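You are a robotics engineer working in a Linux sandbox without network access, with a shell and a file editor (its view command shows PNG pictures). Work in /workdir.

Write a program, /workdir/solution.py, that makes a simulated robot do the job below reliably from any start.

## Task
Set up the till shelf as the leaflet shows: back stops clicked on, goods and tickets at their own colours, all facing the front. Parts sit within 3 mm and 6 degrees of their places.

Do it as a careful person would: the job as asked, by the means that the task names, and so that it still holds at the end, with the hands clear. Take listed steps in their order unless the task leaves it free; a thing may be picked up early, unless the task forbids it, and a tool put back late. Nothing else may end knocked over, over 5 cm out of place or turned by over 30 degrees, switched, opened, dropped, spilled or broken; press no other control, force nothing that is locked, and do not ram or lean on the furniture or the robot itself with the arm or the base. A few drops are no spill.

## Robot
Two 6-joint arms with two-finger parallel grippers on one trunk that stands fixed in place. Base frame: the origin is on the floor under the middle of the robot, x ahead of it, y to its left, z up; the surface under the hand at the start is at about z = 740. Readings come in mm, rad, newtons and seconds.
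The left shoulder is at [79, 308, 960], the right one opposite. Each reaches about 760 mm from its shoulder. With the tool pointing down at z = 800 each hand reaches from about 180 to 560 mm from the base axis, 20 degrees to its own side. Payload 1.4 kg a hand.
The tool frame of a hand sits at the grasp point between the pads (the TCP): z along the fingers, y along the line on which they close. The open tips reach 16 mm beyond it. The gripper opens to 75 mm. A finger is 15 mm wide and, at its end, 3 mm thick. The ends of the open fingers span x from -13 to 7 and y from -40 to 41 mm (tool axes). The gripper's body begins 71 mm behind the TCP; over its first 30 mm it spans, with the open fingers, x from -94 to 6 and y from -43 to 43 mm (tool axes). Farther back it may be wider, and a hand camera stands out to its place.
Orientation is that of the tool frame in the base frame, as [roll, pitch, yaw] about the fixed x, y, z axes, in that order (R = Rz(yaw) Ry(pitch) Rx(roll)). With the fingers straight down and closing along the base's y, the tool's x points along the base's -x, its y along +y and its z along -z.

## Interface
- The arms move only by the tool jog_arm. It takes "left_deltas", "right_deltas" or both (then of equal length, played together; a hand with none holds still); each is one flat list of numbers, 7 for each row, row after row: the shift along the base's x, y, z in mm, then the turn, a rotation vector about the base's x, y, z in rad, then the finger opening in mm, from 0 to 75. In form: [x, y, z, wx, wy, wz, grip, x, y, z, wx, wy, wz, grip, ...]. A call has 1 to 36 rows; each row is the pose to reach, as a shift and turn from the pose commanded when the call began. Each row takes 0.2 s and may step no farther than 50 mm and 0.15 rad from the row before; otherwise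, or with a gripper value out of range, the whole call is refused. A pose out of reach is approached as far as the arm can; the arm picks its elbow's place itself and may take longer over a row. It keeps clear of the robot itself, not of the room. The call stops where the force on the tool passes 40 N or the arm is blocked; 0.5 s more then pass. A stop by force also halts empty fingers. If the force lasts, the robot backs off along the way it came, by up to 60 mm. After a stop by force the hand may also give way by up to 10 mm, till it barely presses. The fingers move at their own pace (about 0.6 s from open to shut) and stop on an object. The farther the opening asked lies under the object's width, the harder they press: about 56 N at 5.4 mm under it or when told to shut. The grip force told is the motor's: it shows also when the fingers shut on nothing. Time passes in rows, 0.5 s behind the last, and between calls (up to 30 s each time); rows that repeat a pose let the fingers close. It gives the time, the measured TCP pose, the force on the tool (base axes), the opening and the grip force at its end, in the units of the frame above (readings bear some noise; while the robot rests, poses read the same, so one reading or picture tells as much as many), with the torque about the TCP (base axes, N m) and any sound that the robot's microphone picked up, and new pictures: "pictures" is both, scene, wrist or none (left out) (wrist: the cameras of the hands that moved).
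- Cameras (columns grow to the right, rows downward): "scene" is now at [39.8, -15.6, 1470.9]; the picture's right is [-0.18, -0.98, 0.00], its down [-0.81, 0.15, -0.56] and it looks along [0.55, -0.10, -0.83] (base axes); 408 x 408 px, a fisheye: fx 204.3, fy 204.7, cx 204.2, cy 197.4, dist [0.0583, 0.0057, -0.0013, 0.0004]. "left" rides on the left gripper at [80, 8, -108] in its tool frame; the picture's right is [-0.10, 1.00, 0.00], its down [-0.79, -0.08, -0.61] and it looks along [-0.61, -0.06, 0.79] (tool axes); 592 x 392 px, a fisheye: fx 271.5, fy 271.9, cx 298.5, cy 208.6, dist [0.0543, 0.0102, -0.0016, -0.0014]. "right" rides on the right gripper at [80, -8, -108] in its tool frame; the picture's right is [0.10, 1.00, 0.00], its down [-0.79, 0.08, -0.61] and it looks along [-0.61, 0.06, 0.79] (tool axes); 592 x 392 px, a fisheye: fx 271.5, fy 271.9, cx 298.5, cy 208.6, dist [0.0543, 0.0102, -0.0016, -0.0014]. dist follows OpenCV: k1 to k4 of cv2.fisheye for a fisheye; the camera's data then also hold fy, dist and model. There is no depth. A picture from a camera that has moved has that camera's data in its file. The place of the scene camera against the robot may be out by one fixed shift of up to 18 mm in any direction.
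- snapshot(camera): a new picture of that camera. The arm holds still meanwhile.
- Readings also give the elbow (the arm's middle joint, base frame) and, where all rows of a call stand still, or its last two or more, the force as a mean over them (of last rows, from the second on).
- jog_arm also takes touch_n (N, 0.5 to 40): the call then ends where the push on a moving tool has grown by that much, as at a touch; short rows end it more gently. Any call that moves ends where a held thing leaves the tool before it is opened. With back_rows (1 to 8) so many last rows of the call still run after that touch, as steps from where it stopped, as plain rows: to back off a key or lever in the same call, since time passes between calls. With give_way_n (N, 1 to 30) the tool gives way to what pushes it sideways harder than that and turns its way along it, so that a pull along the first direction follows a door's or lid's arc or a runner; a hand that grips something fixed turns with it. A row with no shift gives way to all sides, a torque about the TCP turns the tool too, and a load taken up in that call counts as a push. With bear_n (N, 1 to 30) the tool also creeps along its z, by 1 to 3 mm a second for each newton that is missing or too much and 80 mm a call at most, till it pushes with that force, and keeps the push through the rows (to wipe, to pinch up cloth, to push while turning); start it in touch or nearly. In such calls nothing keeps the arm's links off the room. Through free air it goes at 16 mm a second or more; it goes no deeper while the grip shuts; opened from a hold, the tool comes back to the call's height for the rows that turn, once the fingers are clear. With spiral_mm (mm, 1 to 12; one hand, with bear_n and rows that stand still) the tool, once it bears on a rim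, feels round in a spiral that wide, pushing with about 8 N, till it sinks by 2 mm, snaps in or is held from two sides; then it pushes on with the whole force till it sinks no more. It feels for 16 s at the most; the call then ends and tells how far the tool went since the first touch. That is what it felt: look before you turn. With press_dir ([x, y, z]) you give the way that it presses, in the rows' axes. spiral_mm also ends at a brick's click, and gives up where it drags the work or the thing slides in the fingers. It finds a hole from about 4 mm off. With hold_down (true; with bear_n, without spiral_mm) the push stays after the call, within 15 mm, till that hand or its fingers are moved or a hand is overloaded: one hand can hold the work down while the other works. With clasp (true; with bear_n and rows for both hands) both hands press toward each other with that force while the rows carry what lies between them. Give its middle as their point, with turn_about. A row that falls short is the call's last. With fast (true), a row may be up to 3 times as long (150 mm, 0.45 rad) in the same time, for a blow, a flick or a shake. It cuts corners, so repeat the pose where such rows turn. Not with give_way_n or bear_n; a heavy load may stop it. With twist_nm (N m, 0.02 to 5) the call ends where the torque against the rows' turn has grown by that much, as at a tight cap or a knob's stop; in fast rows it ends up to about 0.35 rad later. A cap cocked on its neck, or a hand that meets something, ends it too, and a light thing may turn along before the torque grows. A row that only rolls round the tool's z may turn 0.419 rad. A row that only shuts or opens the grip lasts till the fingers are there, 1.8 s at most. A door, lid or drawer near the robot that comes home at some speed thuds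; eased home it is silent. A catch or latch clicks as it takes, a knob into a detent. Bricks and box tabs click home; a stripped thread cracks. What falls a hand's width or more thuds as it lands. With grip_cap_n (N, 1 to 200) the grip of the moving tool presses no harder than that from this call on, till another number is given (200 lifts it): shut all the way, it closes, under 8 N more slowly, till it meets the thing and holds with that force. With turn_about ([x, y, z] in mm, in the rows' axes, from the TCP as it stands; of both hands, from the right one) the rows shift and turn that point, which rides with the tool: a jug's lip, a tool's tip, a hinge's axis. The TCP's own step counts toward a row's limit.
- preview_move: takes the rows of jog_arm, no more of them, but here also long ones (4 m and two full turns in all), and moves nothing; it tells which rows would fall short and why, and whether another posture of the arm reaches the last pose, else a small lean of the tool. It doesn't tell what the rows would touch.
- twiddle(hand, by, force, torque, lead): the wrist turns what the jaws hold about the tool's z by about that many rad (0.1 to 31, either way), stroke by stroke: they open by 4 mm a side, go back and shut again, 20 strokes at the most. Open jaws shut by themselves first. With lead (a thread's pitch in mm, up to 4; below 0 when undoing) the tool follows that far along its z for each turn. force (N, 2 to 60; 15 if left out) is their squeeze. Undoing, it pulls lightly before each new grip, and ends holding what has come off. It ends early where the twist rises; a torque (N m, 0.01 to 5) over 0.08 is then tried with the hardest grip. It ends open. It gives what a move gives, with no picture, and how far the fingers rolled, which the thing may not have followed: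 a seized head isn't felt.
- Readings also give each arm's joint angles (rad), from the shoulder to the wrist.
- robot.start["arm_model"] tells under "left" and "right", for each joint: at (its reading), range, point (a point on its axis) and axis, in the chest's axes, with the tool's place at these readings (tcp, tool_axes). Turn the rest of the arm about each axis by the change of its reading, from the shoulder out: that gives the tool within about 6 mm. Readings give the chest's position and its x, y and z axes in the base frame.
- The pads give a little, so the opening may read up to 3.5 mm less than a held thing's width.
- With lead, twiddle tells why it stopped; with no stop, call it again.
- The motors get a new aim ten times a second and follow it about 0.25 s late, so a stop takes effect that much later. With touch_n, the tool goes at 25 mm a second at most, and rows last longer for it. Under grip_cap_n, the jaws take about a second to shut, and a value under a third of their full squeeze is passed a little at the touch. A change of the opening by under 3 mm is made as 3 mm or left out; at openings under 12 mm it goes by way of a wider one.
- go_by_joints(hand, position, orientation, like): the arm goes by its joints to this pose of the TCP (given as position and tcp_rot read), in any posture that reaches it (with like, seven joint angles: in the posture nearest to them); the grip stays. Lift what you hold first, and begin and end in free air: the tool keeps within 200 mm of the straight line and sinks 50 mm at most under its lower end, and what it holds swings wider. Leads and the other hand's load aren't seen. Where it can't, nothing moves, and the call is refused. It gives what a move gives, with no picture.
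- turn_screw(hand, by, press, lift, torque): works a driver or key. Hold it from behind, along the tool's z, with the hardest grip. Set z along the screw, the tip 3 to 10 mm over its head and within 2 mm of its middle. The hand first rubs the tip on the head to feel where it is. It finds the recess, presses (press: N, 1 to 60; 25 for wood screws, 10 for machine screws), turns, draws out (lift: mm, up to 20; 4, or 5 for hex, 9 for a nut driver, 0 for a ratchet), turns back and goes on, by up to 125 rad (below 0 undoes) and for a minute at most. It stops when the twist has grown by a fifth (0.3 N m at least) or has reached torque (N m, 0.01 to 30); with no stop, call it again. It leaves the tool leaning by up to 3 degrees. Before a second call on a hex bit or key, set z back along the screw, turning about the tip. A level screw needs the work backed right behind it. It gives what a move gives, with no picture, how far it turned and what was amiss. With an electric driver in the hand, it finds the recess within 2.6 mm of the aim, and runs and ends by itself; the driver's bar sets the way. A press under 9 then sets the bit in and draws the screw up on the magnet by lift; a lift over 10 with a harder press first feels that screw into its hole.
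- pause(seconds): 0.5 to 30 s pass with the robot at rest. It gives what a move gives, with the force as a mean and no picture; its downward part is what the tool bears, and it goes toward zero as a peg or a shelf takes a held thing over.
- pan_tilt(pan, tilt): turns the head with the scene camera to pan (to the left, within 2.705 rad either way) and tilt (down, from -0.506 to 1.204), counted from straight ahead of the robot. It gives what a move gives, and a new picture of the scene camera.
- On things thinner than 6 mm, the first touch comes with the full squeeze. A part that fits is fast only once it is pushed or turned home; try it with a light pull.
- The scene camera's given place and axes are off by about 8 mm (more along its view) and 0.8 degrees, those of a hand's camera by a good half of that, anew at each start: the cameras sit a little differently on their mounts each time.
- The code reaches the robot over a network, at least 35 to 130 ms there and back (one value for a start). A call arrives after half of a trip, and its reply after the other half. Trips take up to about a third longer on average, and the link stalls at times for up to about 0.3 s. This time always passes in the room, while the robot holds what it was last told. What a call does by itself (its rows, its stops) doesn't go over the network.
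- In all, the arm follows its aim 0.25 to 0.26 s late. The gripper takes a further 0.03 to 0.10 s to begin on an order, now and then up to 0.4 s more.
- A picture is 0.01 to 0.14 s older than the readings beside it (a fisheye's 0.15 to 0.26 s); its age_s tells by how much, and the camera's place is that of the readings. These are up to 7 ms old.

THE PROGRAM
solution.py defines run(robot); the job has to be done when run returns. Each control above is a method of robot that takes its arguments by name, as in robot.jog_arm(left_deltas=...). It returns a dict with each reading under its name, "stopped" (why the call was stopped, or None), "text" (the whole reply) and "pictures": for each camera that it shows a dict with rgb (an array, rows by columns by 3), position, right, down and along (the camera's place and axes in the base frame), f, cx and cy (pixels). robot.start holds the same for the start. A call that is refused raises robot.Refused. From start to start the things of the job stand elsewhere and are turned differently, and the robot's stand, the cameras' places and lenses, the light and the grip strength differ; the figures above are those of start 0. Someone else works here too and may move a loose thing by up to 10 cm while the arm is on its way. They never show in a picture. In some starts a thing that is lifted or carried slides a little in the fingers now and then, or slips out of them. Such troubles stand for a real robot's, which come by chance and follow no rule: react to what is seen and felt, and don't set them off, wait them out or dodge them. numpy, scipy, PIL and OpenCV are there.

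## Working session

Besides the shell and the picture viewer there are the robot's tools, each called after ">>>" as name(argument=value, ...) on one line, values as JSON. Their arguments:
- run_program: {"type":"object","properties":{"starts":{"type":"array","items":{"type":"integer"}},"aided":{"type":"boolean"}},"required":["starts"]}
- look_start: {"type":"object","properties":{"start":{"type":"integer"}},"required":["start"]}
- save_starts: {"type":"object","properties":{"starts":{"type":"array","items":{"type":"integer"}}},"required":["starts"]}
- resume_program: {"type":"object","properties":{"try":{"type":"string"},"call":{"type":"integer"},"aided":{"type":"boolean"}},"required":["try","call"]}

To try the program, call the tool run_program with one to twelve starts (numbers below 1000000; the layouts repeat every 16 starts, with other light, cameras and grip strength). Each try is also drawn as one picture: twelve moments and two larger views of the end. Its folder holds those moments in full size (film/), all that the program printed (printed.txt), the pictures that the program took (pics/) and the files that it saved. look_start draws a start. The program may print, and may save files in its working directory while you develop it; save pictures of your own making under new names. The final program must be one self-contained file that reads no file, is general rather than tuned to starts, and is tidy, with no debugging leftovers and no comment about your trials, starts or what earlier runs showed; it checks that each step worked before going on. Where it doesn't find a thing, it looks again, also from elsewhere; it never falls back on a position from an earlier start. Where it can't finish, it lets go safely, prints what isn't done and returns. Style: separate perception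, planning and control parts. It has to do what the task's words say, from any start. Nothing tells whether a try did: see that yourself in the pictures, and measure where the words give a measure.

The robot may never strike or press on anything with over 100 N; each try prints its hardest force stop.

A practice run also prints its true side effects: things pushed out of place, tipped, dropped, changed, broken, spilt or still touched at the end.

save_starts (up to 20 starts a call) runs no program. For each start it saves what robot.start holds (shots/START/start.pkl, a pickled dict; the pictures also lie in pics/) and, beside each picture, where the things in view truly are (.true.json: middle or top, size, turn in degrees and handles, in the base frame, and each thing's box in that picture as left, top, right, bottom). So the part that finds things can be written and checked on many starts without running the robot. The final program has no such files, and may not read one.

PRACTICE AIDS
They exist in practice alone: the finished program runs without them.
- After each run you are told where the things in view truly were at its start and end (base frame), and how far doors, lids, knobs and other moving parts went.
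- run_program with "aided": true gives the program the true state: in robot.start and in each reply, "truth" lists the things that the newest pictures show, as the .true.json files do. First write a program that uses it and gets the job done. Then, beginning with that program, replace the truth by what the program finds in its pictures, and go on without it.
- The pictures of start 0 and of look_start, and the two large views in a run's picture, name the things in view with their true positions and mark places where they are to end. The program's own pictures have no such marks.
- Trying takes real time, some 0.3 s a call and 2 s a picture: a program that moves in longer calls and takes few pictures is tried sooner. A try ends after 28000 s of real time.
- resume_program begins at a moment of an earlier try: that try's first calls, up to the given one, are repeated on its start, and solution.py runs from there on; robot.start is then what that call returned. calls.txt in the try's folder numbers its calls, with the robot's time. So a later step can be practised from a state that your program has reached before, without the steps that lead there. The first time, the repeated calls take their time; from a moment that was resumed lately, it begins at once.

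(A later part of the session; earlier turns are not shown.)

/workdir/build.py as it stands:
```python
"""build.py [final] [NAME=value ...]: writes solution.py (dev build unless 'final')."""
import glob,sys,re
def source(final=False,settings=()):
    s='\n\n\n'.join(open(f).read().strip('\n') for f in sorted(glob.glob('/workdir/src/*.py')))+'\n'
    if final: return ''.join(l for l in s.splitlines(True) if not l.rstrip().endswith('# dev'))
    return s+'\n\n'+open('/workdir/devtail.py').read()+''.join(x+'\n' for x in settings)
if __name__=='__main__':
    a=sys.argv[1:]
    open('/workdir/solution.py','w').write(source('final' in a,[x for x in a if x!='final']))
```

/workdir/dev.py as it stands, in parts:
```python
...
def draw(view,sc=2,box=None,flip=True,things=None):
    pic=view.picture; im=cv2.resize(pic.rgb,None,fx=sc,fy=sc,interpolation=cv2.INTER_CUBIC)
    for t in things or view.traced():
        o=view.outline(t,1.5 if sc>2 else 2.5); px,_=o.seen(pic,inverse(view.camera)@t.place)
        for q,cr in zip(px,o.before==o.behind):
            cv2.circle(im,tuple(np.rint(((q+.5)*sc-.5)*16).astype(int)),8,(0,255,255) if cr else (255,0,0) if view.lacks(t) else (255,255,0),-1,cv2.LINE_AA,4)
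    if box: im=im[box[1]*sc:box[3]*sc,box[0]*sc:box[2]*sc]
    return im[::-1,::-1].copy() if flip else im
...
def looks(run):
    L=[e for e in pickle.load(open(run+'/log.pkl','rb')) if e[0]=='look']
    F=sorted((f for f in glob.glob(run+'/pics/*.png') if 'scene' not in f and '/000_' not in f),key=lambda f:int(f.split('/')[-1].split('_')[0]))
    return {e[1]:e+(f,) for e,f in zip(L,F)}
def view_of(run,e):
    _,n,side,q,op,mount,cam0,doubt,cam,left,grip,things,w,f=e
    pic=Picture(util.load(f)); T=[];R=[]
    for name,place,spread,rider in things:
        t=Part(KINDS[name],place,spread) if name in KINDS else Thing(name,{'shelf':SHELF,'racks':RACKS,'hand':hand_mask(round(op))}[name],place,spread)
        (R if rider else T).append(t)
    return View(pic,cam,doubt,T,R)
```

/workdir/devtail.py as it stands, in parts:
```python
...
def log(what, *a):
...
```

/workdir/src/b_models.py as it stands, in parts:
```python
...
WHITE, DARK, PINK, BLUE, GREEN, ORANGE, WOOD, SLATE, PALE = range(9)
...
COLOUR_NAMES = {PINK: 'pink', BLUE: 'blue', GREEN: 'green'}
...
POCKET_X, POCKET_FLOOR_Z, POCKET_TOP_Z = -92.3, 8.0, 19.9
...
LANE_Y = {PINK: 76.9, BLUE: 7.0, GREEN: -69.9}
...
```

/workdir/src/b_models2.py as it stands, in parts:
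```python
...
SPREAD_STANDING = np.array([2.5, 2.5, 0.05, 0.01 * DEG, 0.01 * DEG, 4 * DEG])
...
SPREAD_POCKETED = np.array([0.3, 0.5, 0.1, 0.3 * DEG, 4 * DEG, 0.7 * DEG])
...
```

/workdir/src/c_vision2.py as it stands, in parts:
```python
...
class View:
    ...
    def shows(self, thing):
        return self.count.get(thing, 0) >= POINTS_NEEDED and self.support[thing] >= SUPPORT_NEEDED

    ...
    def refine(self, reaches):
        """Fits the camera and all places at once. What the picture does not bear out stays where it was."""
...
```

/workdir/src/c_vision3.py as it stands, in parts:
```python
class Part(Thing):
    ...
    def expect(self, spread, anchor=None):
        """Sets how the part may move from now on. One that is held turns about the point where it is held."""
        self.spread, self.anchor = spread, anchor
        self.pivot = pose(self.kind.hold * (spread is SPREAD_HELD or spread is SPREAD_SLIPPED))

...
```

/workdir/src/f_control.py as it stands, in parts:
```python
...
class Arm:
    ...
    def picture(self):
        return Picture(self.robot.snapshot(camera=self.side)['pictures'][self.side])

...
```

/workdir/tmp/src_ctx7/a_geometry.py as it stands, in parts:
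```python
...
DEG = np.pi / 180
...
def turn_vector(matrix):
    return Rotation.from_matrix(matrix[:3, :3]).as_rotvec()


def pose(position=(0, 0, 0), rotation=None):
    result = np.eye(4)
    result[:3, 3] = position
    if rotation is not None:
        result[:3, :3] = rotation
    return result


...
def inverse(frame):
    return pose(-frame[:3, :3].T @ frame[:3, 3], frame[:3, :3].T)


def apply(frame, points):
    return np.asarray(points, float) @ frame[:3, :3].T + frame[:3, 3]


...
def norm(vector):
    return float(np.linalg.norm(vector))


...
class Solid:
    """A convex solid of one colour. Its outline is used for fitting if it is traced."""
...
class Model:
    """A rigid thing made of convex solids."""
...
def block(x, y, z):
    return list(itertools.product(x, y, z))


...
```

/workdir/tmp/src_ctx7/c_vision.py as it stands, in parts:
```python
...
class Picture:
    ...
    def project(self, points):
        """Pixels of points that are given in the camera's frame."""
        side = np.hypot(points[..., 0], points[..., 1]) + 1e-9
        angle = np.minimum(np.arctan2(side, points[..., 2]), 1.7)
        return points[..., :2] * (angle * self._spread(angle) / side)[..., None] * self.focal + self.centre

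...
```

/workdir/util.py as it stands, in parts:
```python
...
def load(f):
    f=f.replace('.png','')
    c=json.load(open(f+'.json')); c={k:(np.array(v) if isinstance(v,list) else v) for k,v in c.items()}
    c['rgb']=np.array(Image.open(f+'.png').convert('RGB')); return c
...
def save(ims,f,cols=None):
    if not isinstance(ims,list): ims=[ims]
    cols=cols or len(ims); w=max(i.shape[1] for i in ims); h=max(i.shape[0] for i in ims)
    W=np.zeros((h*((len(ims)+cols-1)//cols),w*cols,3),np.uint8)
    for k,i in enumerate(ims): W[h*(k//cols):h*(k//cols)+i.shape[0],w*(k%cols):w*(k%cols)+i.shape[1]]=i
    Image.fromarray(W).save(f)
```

>>> run_program(starts=[32,1,37], aided=true)

```text
start 32: the program ran to its end; ended at 430 s after 356 calls; force stops 0; side effects: none; picture: runs/026_start32/film.png
truly, at the start (base frame, mm): shelf divider middle [540.0, 153.0, 775.0], turned -90.0 degrees; shelf divider middle [540.0, 107.0, 775.0], turned -90.0 degrees; bubble mix bottle middle [539.0, -269.0, 801.0], turned -85.0 degrees; bubble mix bottle middle [639.0, -370.0, 801.0], turned -102.0 degrees; pink price ticket middle [585.0, 225.0, 769.0], turned -90.0 degrees; cotton bud box middle [637.0, -256.0, 799.0], turned -115.0 degrees; cotton bud box middle [435.0, -390.0, 799.0], turned -98.0 degrees; blue price ticket middle [465.0, 225.0, 769.0], turned -90.0 degrees; hand gel bottle middle [465.0, -243.0, 803.0], turned -109.0 degrees; hand gel bottle middle [540.0, -378.0, 803.0], turned -106.0 degrees; green price ticket middle [525.0, 225.0, 769.0], turned -90.0 degrees; back stop middle [443.0, 295.0, 774.0], turned -82.0 degrees; back stop middle [540.0, 312.0, 774.0], turned -81.0 degrees; back stop middle [727.0, 272.0, 774.0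], turned -95.0 degrees; till shelf middle [534.0, -50.0, 774.0], turned -90.0 degrees
truly, at the end (base frame, mm): shelf divider middle [540.0, 153.0, 775.0], turned -90.0 degrees; shelf divider middle [540.0, 107.0, 775.0], turned -90.0 degrees; bubble mix bottle middle [539.0, -269.0, 801.0], turned -85.0 degrees; bubble mix bottle middle [639.0, -370.0, 801.0], turned -102.0 degrees; pink price ticket middle [585.0, 225.0, 769.0], turned -90.0 degrees; cotton bud box middle [637.0, -256.0, 799.0], turned -115.0 degrees; cotton bud box middle [435.0, -390.0, 799.0], turned -98.0 degrees; blue price ticket middle [447.0, -43.0, 769.0], turned -90.0 degrees; hand gel bottle middle [465.0, -243.0, 803.0], turned -109.0 degrees; hand gel bottle middle [540.0, -378.0, 803.0], turned -106.0 degrees; green price ticket middle [525.0, 225.0, 769.0], turned -90.0 degrees; back stop middle [443.0, 295.0, 774.0], turned -82.0 degrees; back stop middle [540.0, 312.0, 774.0], turned -81.0 degrees; back stop middle [727.0, 272.0, 774.0], turned -95.0 degrees; till shelf middle [534.0, -50.0, 774.0], turned -90.0 degrees; leaflet middle [843.0, -94.0, 873.0], turned -77.0 degrees
blue ticket: the blue ticket has not stayed in its place
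wall 629 s, sim 430 s, calls 356

start 1: the program ran to its end; ended at 443 s after 350 calls; force stops 0; side effects: none; picture: runs/026_start1/film.png
truly, at the start (base frame, mm): shelf divider middle [540.0, 103.0, 775.0], turned -90.0 degrees; shelf divider middle [540.0, 57.0, 775.0], turned -90.0 degrees; bubble mix bottle middle [561.0, -310.0, 801.0], turned -85.0 degrees; bubble mix bottle middle [690.0, -368.0, 801.0], turned -86.0 degrees; pink price ticket middle [585.0, 175.0, 769.0], turned -90.0 degrees; cotton bud box middle [716.0, -191.0, 799.0], turned -89.0 degrees; cotton bud box middle [440.0, -405.0, 799.0], turned -59.0 degrees; blue price ticket middle [465.0, 175.0, 769.0], turned -90.0 degrees; hand gel bottle middle [404.0, -278.0, 803.0], turned -114.0 degrees; hand gel bottle middle [536.0, -414.0, 803.0], turned -83.0 degrees; green price ticket middle [525.0, 175.0, 769.0], turned -90.0 degrees; back stop middle [363.0, 213.0, 774.0], turned -60.0 degrees; back stop middle [516.0, 283.0, 774.0], turned -106.0 degrees; back stop middle [689.0, 176.0, 774.0], turned -105.0 degrees; till shelf middle [534.0, -100.0, 774.0], turned -90.0 degrees
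truly, at the end (base frame, mm): shelf divider middle [540.0, 103.0, 775.0], turned -90.0 degrees; shelf divider middle [540.0, 57.0, 775.0], turned -90.0 degrees; bubble mix bottle middle [561.0, -310.0, 801.0], turned -85.0 degrees; bubble mix bottle middle [690.0, -368.0, 801.0], turned -86.0 degrees; pink price ticket middle [585.0, 175.0, 769.0], turned -90.0 degrees; cotton bud box middle [716.0, -191.0, 799.0], turned -89.0 degrees; cotton bud box middle [440.0, -405.0, 799.0], turned -59.0 degrees; blue price ticket middle [447.0, -93.0, 769.0], turned -90.0 degrees; hand gel bottle middle [404.0, -278.0, 803.0], turned -114.0 degrees; hand gel bottle middle [536.0, -414.0, 803.0], turned -83.0 degrees; green price ticket middle [525.0, 175.0, 769.0], turned -90.0 degrees; back stop middle [516.0, 283.0, 774.0], turned -106.0 degrees; back stop middle [689.0, 176.0, 774.0], turned -105.0 degrees; till shelf middle [534.0, -100.0, 774.0], turned -90.0 degrees
wall 645 s, sim 442 s, calls 350

start 37: the program ran to its end; ended at 444 s after 348 calls; force stops 0; side effects: none; picture: runs/026_start37/film.png
truly, at the start (base frame, mm): shelf divider middle [490.0, 503.0, 775.0], turned -90.0 degrees; shelf divider middle [490.0, 457.0, 775.0], turned -90.0 degrees; bubble mix bottle middle [490.0, 143.0, 801.0], turned -100.0 degrees; bubble mix bottle middle [667.0, -4.0, 801.0], turned -93.0 degrees; pink price ticket middle [535.0, 575.0, 769.0], turned -90.0 degrees; cotton bud box middle [655.0, 231.0, 799.0], turned -66.0 degrees; cotton bud box middle [481.0, 22.0, 799.0], turned -69.0 degrees; blue price ticket middle [415.0, 575.0, 769.0], turned -90.0 degrees; hand gel bottle middle [305.0, 195.0, 803.0], turned -64.0 degrees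; hand gel bottle middle [401.0, 116.0, 803.0], turned -103.0 degrees; green price ticket middle [475.0, 575.0, 769.0], turned -90.0 degrees; back stop middle [332.0, 690.0, 774.0], turned -115.0 degrees; back stop middle [605.0, 558.0, 774.0], turned -56.0 degrees; back stop middle [647.0, 643.0, 774.0], turned -59.0 degrees; till shelf middle [484.0, 300.0, 774.0], turned -90.0 degrees
truly, at the end (base frame, mm): shelf divider middle [490.0, 503.0, 775.0], turned -90.0 degrees; shelf divider middle [490.0, 457.0, 775.0], turned -90.0 degrees; bubble mix bottle middle [490.0, 143.0, 801.0], turned -100.0 degrees; bubble mix bottle middle [667.0, -4.0, 801.0], turned -93.0 degrees; pink price ticket middle [535.0, 575.0, 769.0], turned -90.0 degrees; cotton bud box middle [655.0, 231.0, 799.0], turned -66.0 degrees; cotton bud box middle [481.0, 22.0, 799.0], turned -69.0 degrees; blue price ticket middle [398.0, 307.0, 769.0], turned -90.0 degrees; hand gel bottle middle [305.0, 195.0, 803.0], turned -64.0 degrees; hand gel bottle middle [401.0, 116.0, 803.0], turned -103.0 degrees; green price ticket middle [475.0, 575.0, 769.0], turned -90.0 degrees; back stop middle [605.0, 558.0, 774.0], turned -56.0 degrees; back stop middle [647.0, 643.0, 774.0], turned -59.0 degrees; till shelf middle [484.0, 300.0, 774.0], turned -90.0 degrees; leaflet middle [824.0, 280.0, 873.0], turned -89.0 degrees
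blue ticket: the blue ticket has not stayed in its place
wall 641 s, sim 444 s, calls 348
```

```bash
cd /workdir; for s in 32 1 37; do echo == $s; grep -E "RETRY|SETBACK|REL|OFF (left|seated)" runs/026_start$s/log.txt | sed -E 's/ +/ /g; s/\[ /[/g; s/blue ticket//; s/T err.*tilt/t/; s/OFF //;s/,769\)/)/g; s/(later|relaxed|held|open) //g' | cut -d' ' -f4- | awk '/seated/{printf "%s | ", $0; next}/REL/{printf "%s | ", $0; next}{print $6,$NF}' | sed 's/seated //; s/REL //' | cut -c1-170; done
```

```text
== 32
 [0.3 0.3 0.3] [-0.2 0.3 -0.2] t 0/0 | A 0(448) 47.7 0(448) 0(448) 65.8 0(448) 0(448) | 1.4 1/0
 [0.1 -0.3 1.6] [0.1 0.3 0.1] t 0/0 | B 0(448,771) 47.7 0(448,771) 0(448,770) ajar 48.9 0(448) 65.8 0(448) 0(448) | 1.0 1/0
 [-0.0 0.2 0.0] [0.2 -0.2 -0.1] t 0/1 | C 1(448) 47.7 1(448) 1(448) 65.7 0(448) 0(448) | 1.1 1/0
 [0.1 -0.1 -0.0] [-0.0 -0.1 0.1] t 0/1 | A 1(448) 47.7 1(448) 1(448) 65.8 6(446) 6(446) | -4.3 4/6
in place
 [-0.5 0.4 -0.4] [0.1 0.3 -0.1] t 0/3 | B 3(447) 47.7 3(447) 4(447) ajar 48.9 4(447) 65.9 4(447) 4(447) | -2.7 3/4
 [0.0 -0.3 1.0] [-0.2 0.3 0.1] t 0/0 | C 0(448,770) 47.7 0(448,770) 0(448,770) 65.8 5(446) 5(446) | -3.7 4/5
 [-0.4 0.2 1.6] [-0.3 0.3 0.1] t 0/1 | A 1(448,771) 47.7 1(448,771) 1(448,771) 65.8 4(446) 4(446) | -3.0 3/4
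 [-0.7 -0.2 0.8] [0.1 0.0 0.1] t 0/1 | B 1(447,770) 47.9 1(447,770) 1(447,770) ajar 51.5 0(447) 65.5 0(447) 0(447) | 0.0 0/0
 [-0.1 -0.4 -0.1] [0.1 -0.3 -0.0] t 0/0 | C 0(447) 47.7 0(447) 0(447) 65.8 0(448) 0(448) | 0.2 0/0
 [-0.1 -0.3 0.0] [0.0 -0.2 -0.1] t 0/0 | A 0(447) 47.7 0(448) 0(448) 65.8 3(447) 3(447) | -2.5 3/3
 [-0.2 -0.4 -0.0] [-0.0 -0.1 -0.1] t 0/1 | B 1(448) 47.7 1(448) 1(448) ajar 48.9 5(446) 65.8 5(446) 5(446) | -3.7 4/5
 [-0.2 -0.2 -0.0] [0.1 -0.0 0.0] t 0/2 | C 2(447) 47.7 2(447) 2(447) 65.8 0(448) 0(448) | 0.7 1/0
 [-0.2 -0.3 0.6] [0.0 -0.1 -0.2] t 0/1 | A 1(448,770) 47.7 1(448,770) 1(448,770) 65.8 5(446) 5(446) | -3.5 3/5
 [-0.2 -0.3 0.5] [-0.0 0.0 0.1] t 0/1 | B 1(448,770) 47.7 1(447,770) 1(447,770) ajar 51.9 4(446) 66.2 4(446) 4(446) | -2.9 3/4
 [-0.6 -0.2 0.1] [0.2 -0.1 -0.0] t 0/1 | C 1(447) 47.7 1(447) 1(447) 65.8 2(447) 2(447) | -1.6 2/2
== 1
 [0.2 0.3 -0.0] [0.1 0.1 0.1] t 0/0 | A 0(448) 47.9 0(448) 0(448) 66.0 4(447) 4(447) | -2.5 2/4
 [-0.5 -0.2 2.4] [-0.0 0.5 0.0] t 0/1 | B 1(448,771) 47.9 1(448,771) 1(448,771) ajar 49.0 4(447) 66.6 4(447) 4(447) | -2.4 2/4
 [-0.1 0.1 0.1] [0.2 -0.1 -0.0] t 0/1 | C 1(448) 47.6 1(448) 1(448) 65.6 0(448) 0(448) | 0.8 1/0
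 [-0.5 -0.3 0.8] [0.3 -0.1 0.0] t 0/1 | A 1(447,770) 47.9 1(448,770) 1(448) 66.0 0(448) 0(448) | 0.9 1/0
 [-0.9 0.6 1.8] [1.0 0.9 0.1] t 1/1 | B 1(447,771) 47.9 1(447,771) 1(447,771) ajar 50.7 0(447) 66.0 0(447) 0(447) | -0.0 0/0
 [-0.1 -0.3 0.1] [0.2 -0.2 0.1] t 0/1 | C 1(448) 47.6 1(448) 1(448) 65.6 4(447) 4(447) | -2.7 3/4
 [-0.2 0.1 -0.0] [-0.1 0.2 0.1] t 0/1 | A 1(448) 47.9 1(448) 1(448) 66.0 0(448) 0(448) | 1.2 1/0
 [-0.6 0.4 0.8] [1.3 -0.0 0.0] t 1/2 | B 2(447,770) 47.9 2(447,770) 2(447,770) ajar 49.0 0(448) 66.0 0(448) 0(448) | 0.3 0/0
 [-0.2 -0.4 0.2] [0.2 -0.4 0.1] t 0/1 | C 1(447) 47.6 1(447) 1(447,770) 65.6 2(447) 2(447) | -1.0 1/2
 [-0.7 -0.4 0.4] [0.1 -0.2 -0.2] t 0/1 | A 1(447,770) 47.9 1(447,770) 1(447,770) 66.0 2(447) 2(447) | -1.4 1/2
 [-0.6 0.5 0.5] [1.4 -0.3 -0.0] t 1/2 | B 2(447,770) 47.9 2(447,770) 2(447,770) ajar 49.0 0(447) 66.0 2(447) 2(447) | -1.5 1/2
 [-0.5 0.5 0.8] [1.1 -0.5 0.4] t 1/2 | C 2(447,770) 47.6 2(447,770) 2(447,770) 65.6 2(447) 2(447) | -1.3 1/2
 [-0.4 -0.4 0.0] [0.2 -0.4 -0.2] t 0/1 | A 1(447) 47.9 1(447) 1(447) 66.0 1(447) 1(447) | -0.4 0/1
 [-0.7 -0.1 0.1] [0.2 -0.0 -0.2] t 0/1 | B 1(447) 47.9 1(447) 1(447) ajar 49.0 0(447) 66.0 0(447) 0(447) | -0.1 0/0
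== 37
 [-0.6 -0.0 0.9] [0.2 -0.1 -0.1] t 0/0 | A 0(397,770) 47.7 0(397,770) 0(397,770) 65.8 0(398) 0(398) | 0.0 0/0
 [-0.6 -0.0 0.8] [0.1 -0.1 0.0] t 0/1 | B 1(397,770) 47.7 1(397,770) 1(398,770) ajar 48.8 2(397) 66.0 2(397) 2(397) | -1.7 2/2
 [-0.7 0.3 0.5] [0.1 -0.3 0.0] t 0/1 | C 1(397,770) 47.7 1(397,770) 1(397,770) 65.8 3(397) 3(397) | -2.1 2/3
 [-0.8 0.4 0.5] [-0.0 0.0 0.1] t 0/1 | A 1(397) 47.7 1(397) 1(397) 65.8 0(398) 0(398) | -0.1 0/0
 [-0.0 0.0 0.8] [0.2 -0.0 0.0] t 0/0 | B 0(398,770) 47.7 0(398,770) 0(398,770) ajar 51.7 5(396) 65.8 5(396) 5(396) | -3.4 3/5
 [-0.1 0.1 0.8] [0.1 0.2 -0.1] t 0/2 | C 2(398,770) 47.7 2(398,770) 2(398,770) 65.8 6(396) 6(396) | -4.0 4/6
 [-0.1 -0.2 1.0] [0.2 -0.1 0.0] t 0/2 | A 2(398,770) 47.7 2(398,770) 2(398,770) 65.8 2(397) 2(397) | -0.5 1/2
 [-0.3 -0.0 0.3] [0.2 -0.2 0.1] t 0/1 | B 1(398) 47.7 1(398) 1(398) ajar 48.8 4(397) 65.8 4(397) 4(397) | -3.0 3/4
 [0.2 0.1 0.8] [-0.0 -0.1 0.1] t 0/1 | C 1(398,770) 47.7 1(398,770) 1(398,770) 65.8 0(398) 0(398) | 1.4 1/0
 [-0.4 -0.1 0.4] [-0.1 0.2 -0.1] t 0/1 | A 1(398) 47.7 1(398) 1(398,770) 65.8 4(397) 4(397) | -3.3 3/4
 [-0.2 0.4 0.0] [0.2 0.1 -0.1] t 0/1 | B 1(398) 47.7 1(398) 1(398) ajar 48.8 6(396) 66.0 6(396) 6(396) | -4.4 4/6
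in place
 [-0.1 -0.2 -0.1] [-0.4 0.0 -0.2] t 0/2 | C 2(397) 47.7 2(398) 2(398) 65.8 4(397) 4(397) | -2.6 3/4
 [-0.1 0.2 0.2] [0.1 -0.0 0.2] t 0/1 | A 1(398) 47.7 1(398) 1(398) 65.8 0(398) 0(398) | 1.0 1/0
 [-0.5 0.3 0.2] [-0.0 -0.1 0.1] t 0/1 | B 1(397) 47.7 1(398) 1(398) ajar 48.8 1(398) 65.8 1(398) 1(398) | -0.4 0/1
```

```bash
cd /workdir && cat tmp/replay.py | head -40; cat dev.py | head -40; cat ov.py | head -30
```

```text
"""replay.py run lo hi: re-runs Bench.look on logged pictures (logged camera predictions), carrying the grip"""
import sys; sys.path.insert(0,'/workdir')
from dev import *
import dev
def _p(*a): print(*a)
dev._w=_p; dev._N[0]=0
run=glob.glob('runs/'+sys.argv[1].replace('/','_start'))[0]; L=looks(run); lo,hi=int(sys.argv[2]),int(sys.argv[3]); foc=sys.argv[4] if len(sys.argv)>4 else None
class FM:
    calibrated=True
    def camera(s,j): return s.cam,s.doubt,None
    def learn(s,j,v): pass
class FA:
    load=None; first_grip=None; joints=None; weight=0
    def tool(s): return s.model.cam@inverse(s.model.mount)
TR={e[1]:e[2] for e in pickle.load(open(run+'/log.pkl','rb')) if e[0]=='truth'}; SHF=[t for t in view_of(run,list(L.values())[0]).things if t.name=='shelf'][0]
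A=FA(); A.model=FM(); prev=None; ims=[]
for n,e in L.items():
    if not lo<=n<=hi: continue
    _,n,side,q,op,mount,cam0,doubt,cam,left,grip,things,w,f=e
    v=view_of(run,e); B=Bench.__new__(Bench); B.things=[t for t in v.things if t.name!='hand']; B.parts=[t for t in B.things if isinstance(t,Part)]
    B.shelf=([t for t in B.things if t.name=='shelf']+[None])[0]
    for p in B.parts: p.expect(SPREAD_STANDING if p.spread[0]==2.5 else SPREAD_GUESSED if p.spread[0]==8 else SPREAD_SLOTTED)
    A.side=side; A.opening=op; A.model.cam,A.model.doubt,A.model.mount=cam0,doubt,mount
    A.load=v.riders[1] if len(v.riders)>1 else None
    if A.load:
        if prev is None: A.grip=A.first_grip=grip; g0=grip
        A.load.place=A.tool()@A.grip
    prev=A.load; focus=None
    if foc and not A.load: focus=min((p for p in B.parts if foc in p.name),key=lambda p:norm(p.place[:3,3]-A.tool()[:3,3]),default=None)
    t0=time.time(); lg=dev.log; dev.log=lambda what,*a: lg(what,*a) if what=='sought' else None
    view=B.look(A,v.picture,focus); dev.log=lg
    t=A.load or focus
    print(n,'%.1fs'%(time.time()-t0),'shelf %.2f'%view.support.get(B.shelf,-1), t and (t.name,'%.2f/%d'%(view.support.get(t,-1),view.count.get(t,0))), dev._tw(difference(inverse(g0)@A.grip,pose())) if A.load else t and (t.place[:3,3],'%.1f'%(yaw_of(t.place)/DEG)),end='' if TR.get(n) and t else '\n')
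    if n in TR and TR[n] and t:
        dev._TRUE['all']=TR[n]; dev._JOB[:]=[type('J',(),{'bench':type('B',(),{'shelf':SHF})})]
        for x in TR[n]:
            if x['name']=='till shelf': dev._TRUE['shelf']=x
        print('      ',dev._truth(t),'pitch %.1f'%(turn_vector(inverse(SHF.place)@t.place)[1]/DEG))
    ims.append(cv2.resize(draw(view,2),None,fx=.5,fy=.5,interpolation=cv2.INTER_AREA))
util.save(ims[:6],'tmp/a.png',3)
import os; os.environ.setdefault('OMP_NUM_THREADS','1'); os.environ.setdefault('OPENBLAS_NUM_THREADS','1')
import sys,pickle,json,time,glob; sys.path.insert(0,'/workdir')
import build,util
exec(compile(build.source(),'SRC','exec'))
np.set_printoptions(precision=1,suppress=True,linewidth=170,floatmode="fixed")
def draw(view,sc=2,box=None,flip=True,things=None):
    pic=view.picture; im=cv2.resize(pic.rgb,None,fx=sc,fy=sc,interpolation=cv2.INTER_CUBIC)
    for t in things or view.traced():
        o=view.outline(t,1.5 if sc>2 else 2.5); px,_=o.seen(pic,inverse(view.camera)@t.place)
        for q,cr in zip(px,o.before==o.behind):
            cv2.circle(im,tuple(np.rint(((q+.5)*sc-.5)*16).astype(int)),8,(0,255,255) if cr else (255,0,0) if view.lacks(t) else (255,255,0),-1,cv2.LINE_AA,4)
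    if box: im=im[box[1]*sc:box[3]*sc,box[0]*sc:box[2]*sc]
    return im[::-1,::-1].copy() if flip else im
KINDS={k.name:k for k in [DIVIDER_KIND,STOP_KIND,*GOODS_KINDS.values(),*TICKET_KINDS.values()]}
def looks(run):
    L=[e for e in pickle.load(open(run+'/log.pkl','rb')) if e[0]=='look']
    F=sorted((f for f in glob.glob(run+'/pics/*.png') if 'scene' not in f and '/000_' not in f),key=lambda f:int(f.split('/')[-1].split('_')[0]))
    return {e[1]:e+(f,) for e,f in zip(L,F)}
def view_of(run,e):
    _,n,side,q,op,mount,cam0,doubt,cam,left,grip,things,w,f=e
    pic=Picture(util.load(f)); T=[];R=[]
    for name,place,spread,rider in things:
        t=Part(KINDS[name],place,spread) if name in KINDS else Thing(name,{'shelf':SHELF,'racks':RACKS,'hand':hand_mask(round(op))}[name],place,spread)
        (R if rider else T).append(t)
    return View(pic,cam,doubt,T,R)
"""ov.py run scale n n n [x0 y0 x1 y1 as box=..] -> tmp/a.png"""
from dev import *
run=sys.argv[1]; sc=float(sys.argv[2]); L=looks(run); ims=[]; box=None; cols=None; raw=False
for a in sys.argv[3:]:
    if a.startswith('box='): box=list(map(int,a[4:].split(','))); continue
    if a.startswith('cols='): cols=int(a[5:]); continue
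    if a=='raw': raw=not raw; continue
    v=view_of(run,L[int(a)]); k=max(2,int(np.ceil(sc)))
    im=draw(v,k) if not raw else cv2.resize(v.picture.rgb,None,fx=k,fy=k,interpolation=cv2.INTER_CUBIC)[::-1,::-1].copy()
    if box: im=im[box[1]*k:box[3]*k,box[0]*k:box[2]*k]
    im=cv2.resize(im,None,fx=sc/k,fy=sc/k,interpolation=cv2.INTER_AREA); cv2.putText(im,a,(4,16),0,.6,(255,255,0),2); ims.append(im)
util.save(ims,'tmp/a.png',cols or min(len(ims),max(1,1800//ims[0].shape[1])))
```

```bash
cd /workdir && cat > tmp/t23.py <<'E'
"""pitch estimates of pocketed tickets against truth, for ticket model variants"""
import sys; sys.path.insert(0,'/workdir')
from dev import *
import dev, collections
VAR={'now':(23.9,.4,41.5,14.0,28.25),'a':(23.9,.4,42.0,14.2,28.55),'b':(24,0,42,14.0,28.25),'c':(23.9,.4,42.0,14.0,28.25)}
def model(c,v):
    w,z0,z1,l0,l1=v
    return Model([Solid(block((-1.5,1.5),(-w,w),(z0,z1)),c),Solid(block((-1.6,-1.4),(-21.1,21.1),(l0,l1)),PALE)])
R=collections.defaultdict(list); COL={v:k for k,v in COLOUR_NAMES.items()}
for run in sys.argv[1:]:
    L=looks(run); TR={e[1]:e[2] for e in pickle.load(open(run+'/log.pkl','rb')) if e[0]=='truth'}
    for n,e in list(L.items()):
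        if e[10] is not None or not TR.get(n): continue
        sh=[t for t in TR[n] if t['name']=='till shelf']
        if not sh or not any(t[0]=='shelf' for t in e[11]): continue
        S=[t for t in e[11] if t[0]=='shelf'][0][1]
        if norm((inverse(S)@e[8])[:2,3]-(-200,0))>150: continue
        res={}
        for key,var in VAR.items():
            v=view_of(run,e); P=[]
            for t in v.things:
                if 'ticket' in t.name and abs((inverse(S)@t.place)[1,3])<100:
                    c=COL[t.name.split()[0]]; t.model=model(c,var); t.expect(SPREAD_POCKETED,S@pose((POCKET_X,LANE_Y[c],8))); P.append(t)
                elif isinstance(t,Part): t.expect(SPREAD_STANDING)
            v.expected=e[6]; v.refine((6,4,3,2,1.5))
            for t in P:
                tr=[x for x in TR[n] if x['name']==t.name.replace('ticket','price ticket')]
                if tr and v.shows(t):
                    cam=(inverse(t.anchor)@v.camera)[:3,3]; sign=np.sign(tr[0]['centre'][0]-(sh[0]['centre'][0]-86.4))
                    res.setdefault(t.name,[tr[0]['tilt']*(sign if tr[0]['tilt']>2 else 1),*cam]).append(turn_vector(inverse(t.anchor)@t.place)[1]/DEG)
        for k,r in res.items():
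            if len(r)==4+len(VAR): R[run].append(r)
pickle.dump(dict(R),open('tmp/t23_%s.pkl'%sys.argv[1][-8:].replace('/',''),'wb'))
E
(python tmp/t23.py runs/025_start32 runs/025_start1 runs/024_start32 runs/024_start41 & python tmp/t23.py runs/025_start37 runs/024_start37 runs/026_start37; wait); python - <<'E'
import pickle,glob,numpy as np
np.set_printoptions(precision=1,suppress=True,linewidth=150)
for f in glob.glob('tmp/t23_*.pkl'):
  for run,r in pickle.load(open(f,'rb')).items():
    r=np.array(r); el=np.degrees(np.arctan2(r[:,3]-42,-r[:,1]))
    for name,m in (('front',(abs(r[:,2])<30)&(el<55)),('side',(abs(r[:,2])>=30)&(el<55)),('above',el>=55)):
        for lab,mm in (('0',m&(r[:,0]==0)),('fw',m&(r[:,0]<-2)),('bw',m&(r[:,0]>2))):
            if mm.sum(): print(run[5:],name,lab,mm.sum(),'el %.0f'%el[mm].mean(),'err',(r[mm,4:]-r[mm,:1]).mean(0),'sd',(r[mm,4:]-r[mm,:1]).std(0))
E
```

```text
025_start32 front 0 16 el 19 err [-0.5 -1.4 -0.5 -0.7] sd [0.8 0.7 0.7 0.8]
025_start32 front fw 5 el 22 err [ 0.6 -0.2  0.6  0.5] sd [0.7 0.7 0.7 0.7]
025_start32 front bw 16 el 21 err [-1.3 -2.2 -1.2 -1.3] sd [0.8 0.8 0.8 0.8]
025_start32 side 0 32 el 20 err [-0.6 -1.3 -0.7 -0.7] sd [0.6 0.7 0.6 0.6]
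025_start32 side fw 10 el 20 err [0.8 0.1 0.5 0.5] sd [0.5 0.5 0.5 0.5]
025_start32 side bw 24 el 20 err [-1.1 -1.8 -1.  -1.1] sd [0.6 0.6 0.5 0.5]
025_start32 above 0 3 el 60 err [2.  1.6 1.8 1.8] sd [0.7 0.8 1.  0.9]
025_start32 above fw 2 el 60 err [4.2 3.8 3.9 3.9] sd [0.  0.1 0.1 0.1]
025_start32 above bw 3 el 60 err [0.9 0.6 0.9 0.9] sd [0.7 0.7 0.7 0.7]
025_start1 front 0 18 el 21 err [-0.2 -1.1 -0.3 -0.3] sd [0.5 0.7 0.6 0.6]
025_start1 front fw 8 el 20 err [ 0.3 -0.5  0.3  0.2] sd [0.4 0.5 0.5 0.5]
025_start1 front bw 4 el 23 err [-1.7 -2.5 -1.6 -1.8] sd [0.4 0.3 0.3 0.1]
025_start1 side 0 18 el 21 err [-0.1 -0.9 -0.1 -0.2] sd [0.4 0.4 0.4 0.3]
025_start1 side fw 4 el 20 err [ 0.2 -0.7 -0.  -0. ] sd [0.4 0.4 0.3 0.3]
025_start1 side bw 4 el 22 err [-1.6 -2.6 -1.7 -1.8] sd [0.4 0.5 0.3 0.2]
024_start32 front 0 2 el 27 err [1.1 0.4 1.1 1. ] sd [0.1 0.2 0.2 0.2]
024_start32 front fw 1 el 27 err [1.9 1.2 2.4 2.2] sd [0. 0. 0. 0.]
024_start32 side 0 2 el 27 err [0.8 0.1 0.6 0.5] sd [0.4 0.2 0.2 0.2]
024_start32 side fw 1 el 27 err [0.9 0.3 0.6 0.7] sd [0. 0. 0. 0.]
024_start41 front fw 1 el 24 err [2.3 1.6 2.5 2.4] sd [0. 0. 0. 0.]
024_start41 side 0 2 el 25 err [1.2 0.3 0.6 0.6] sd [0.  0.  0.2 0.1]
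024_start41 side fw 1 el 26 err [2.3 1.7 1.9 2. ] sd [0. 0. 0. 0.]
025_start37 front 0 28 el 24 err [-0.  -0.9 -0.1 -0.2] sd [0.6 0.8 0.7 0.7]
025_start37 front fw 17 el 26 err [1.2 0.5 1.2 1.1] sd [0.9 1.1 1.  1. ]
025_start37 side 0 43 el 24 err [-0.  -0.7 -0.2 -0.2] sd [0.8 0.9 0.7 0.8]
025_start37 side fw 47 el 24 err [1.2 0.5 0.9 0.9] sd [0.8 0.8 0.8 0.8]
024_start37 front 0 2 el 32 err [ 0.3 -0.5  0.1  0. ] sd [0.7 0.6 0.7 0.7]
024_start37 front fw 1 el 35 err [0.9 0.2 0.8 0.7] sd [0. 0. 0. 0.]
024_start37 side 0 1 el 32 err [1.4 0.6 0.9 0.9] sd [0. 0. 0. 0.]
024_start37 side fw 2 el 32 err [0.7 0.1 0.5 0.5] sd [0.4 0.4 0.4 0.4]
026_start37 front 0 12 el 26 err [ 0.4 -0.4  0.5  0.4] sd [0.5 0.7 0.6 0.6]
026_start37 front fw 26 el 29 err [1.5 0.8 1.5 1.5] sd [0.9 1.1 0.9 0.9]
```

```bash
cd /workdir && python - <<'E'
from dev import *
run='runs/025_start37'; L=looks(run); ims=[]
for n in (174,176):
    v=view_of(run,L[n]); t=[t for t in v.things if t.name=='green ticket'][0]
    c=v.picture.project(apply(inverse(v.camera)@t.place,[0,0,20])); print(c,(inverse(t.place)@v.camera)[:3,3])
    r=70 if n==174 else 56; box=[int(c[0]-r),int(c[1]-r*.75),int(c[0]+r),int(c[1]+r*.75)]; k=4 if n==174 else 5
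    a=draw(v,k,box); b=cv2.resize(v.picture.rgb,None,fx=k,fy=k,interpolation=cv2.INTER_CUBIC)[box[1]*k:box[3]*k,box[0]*k:box[2]*k][::-1,::-1]
    ims+=[cv2.resize(a,(560,420)),cv2.resize(b.copy(),(560,420))]
util.save(ims,'tmp/a.png',2)
E
```

```text
[286.9  93.7] [-137.1   11.6  145.8]
[297.9 140.2] [-208.1   51.6  309.8]
```

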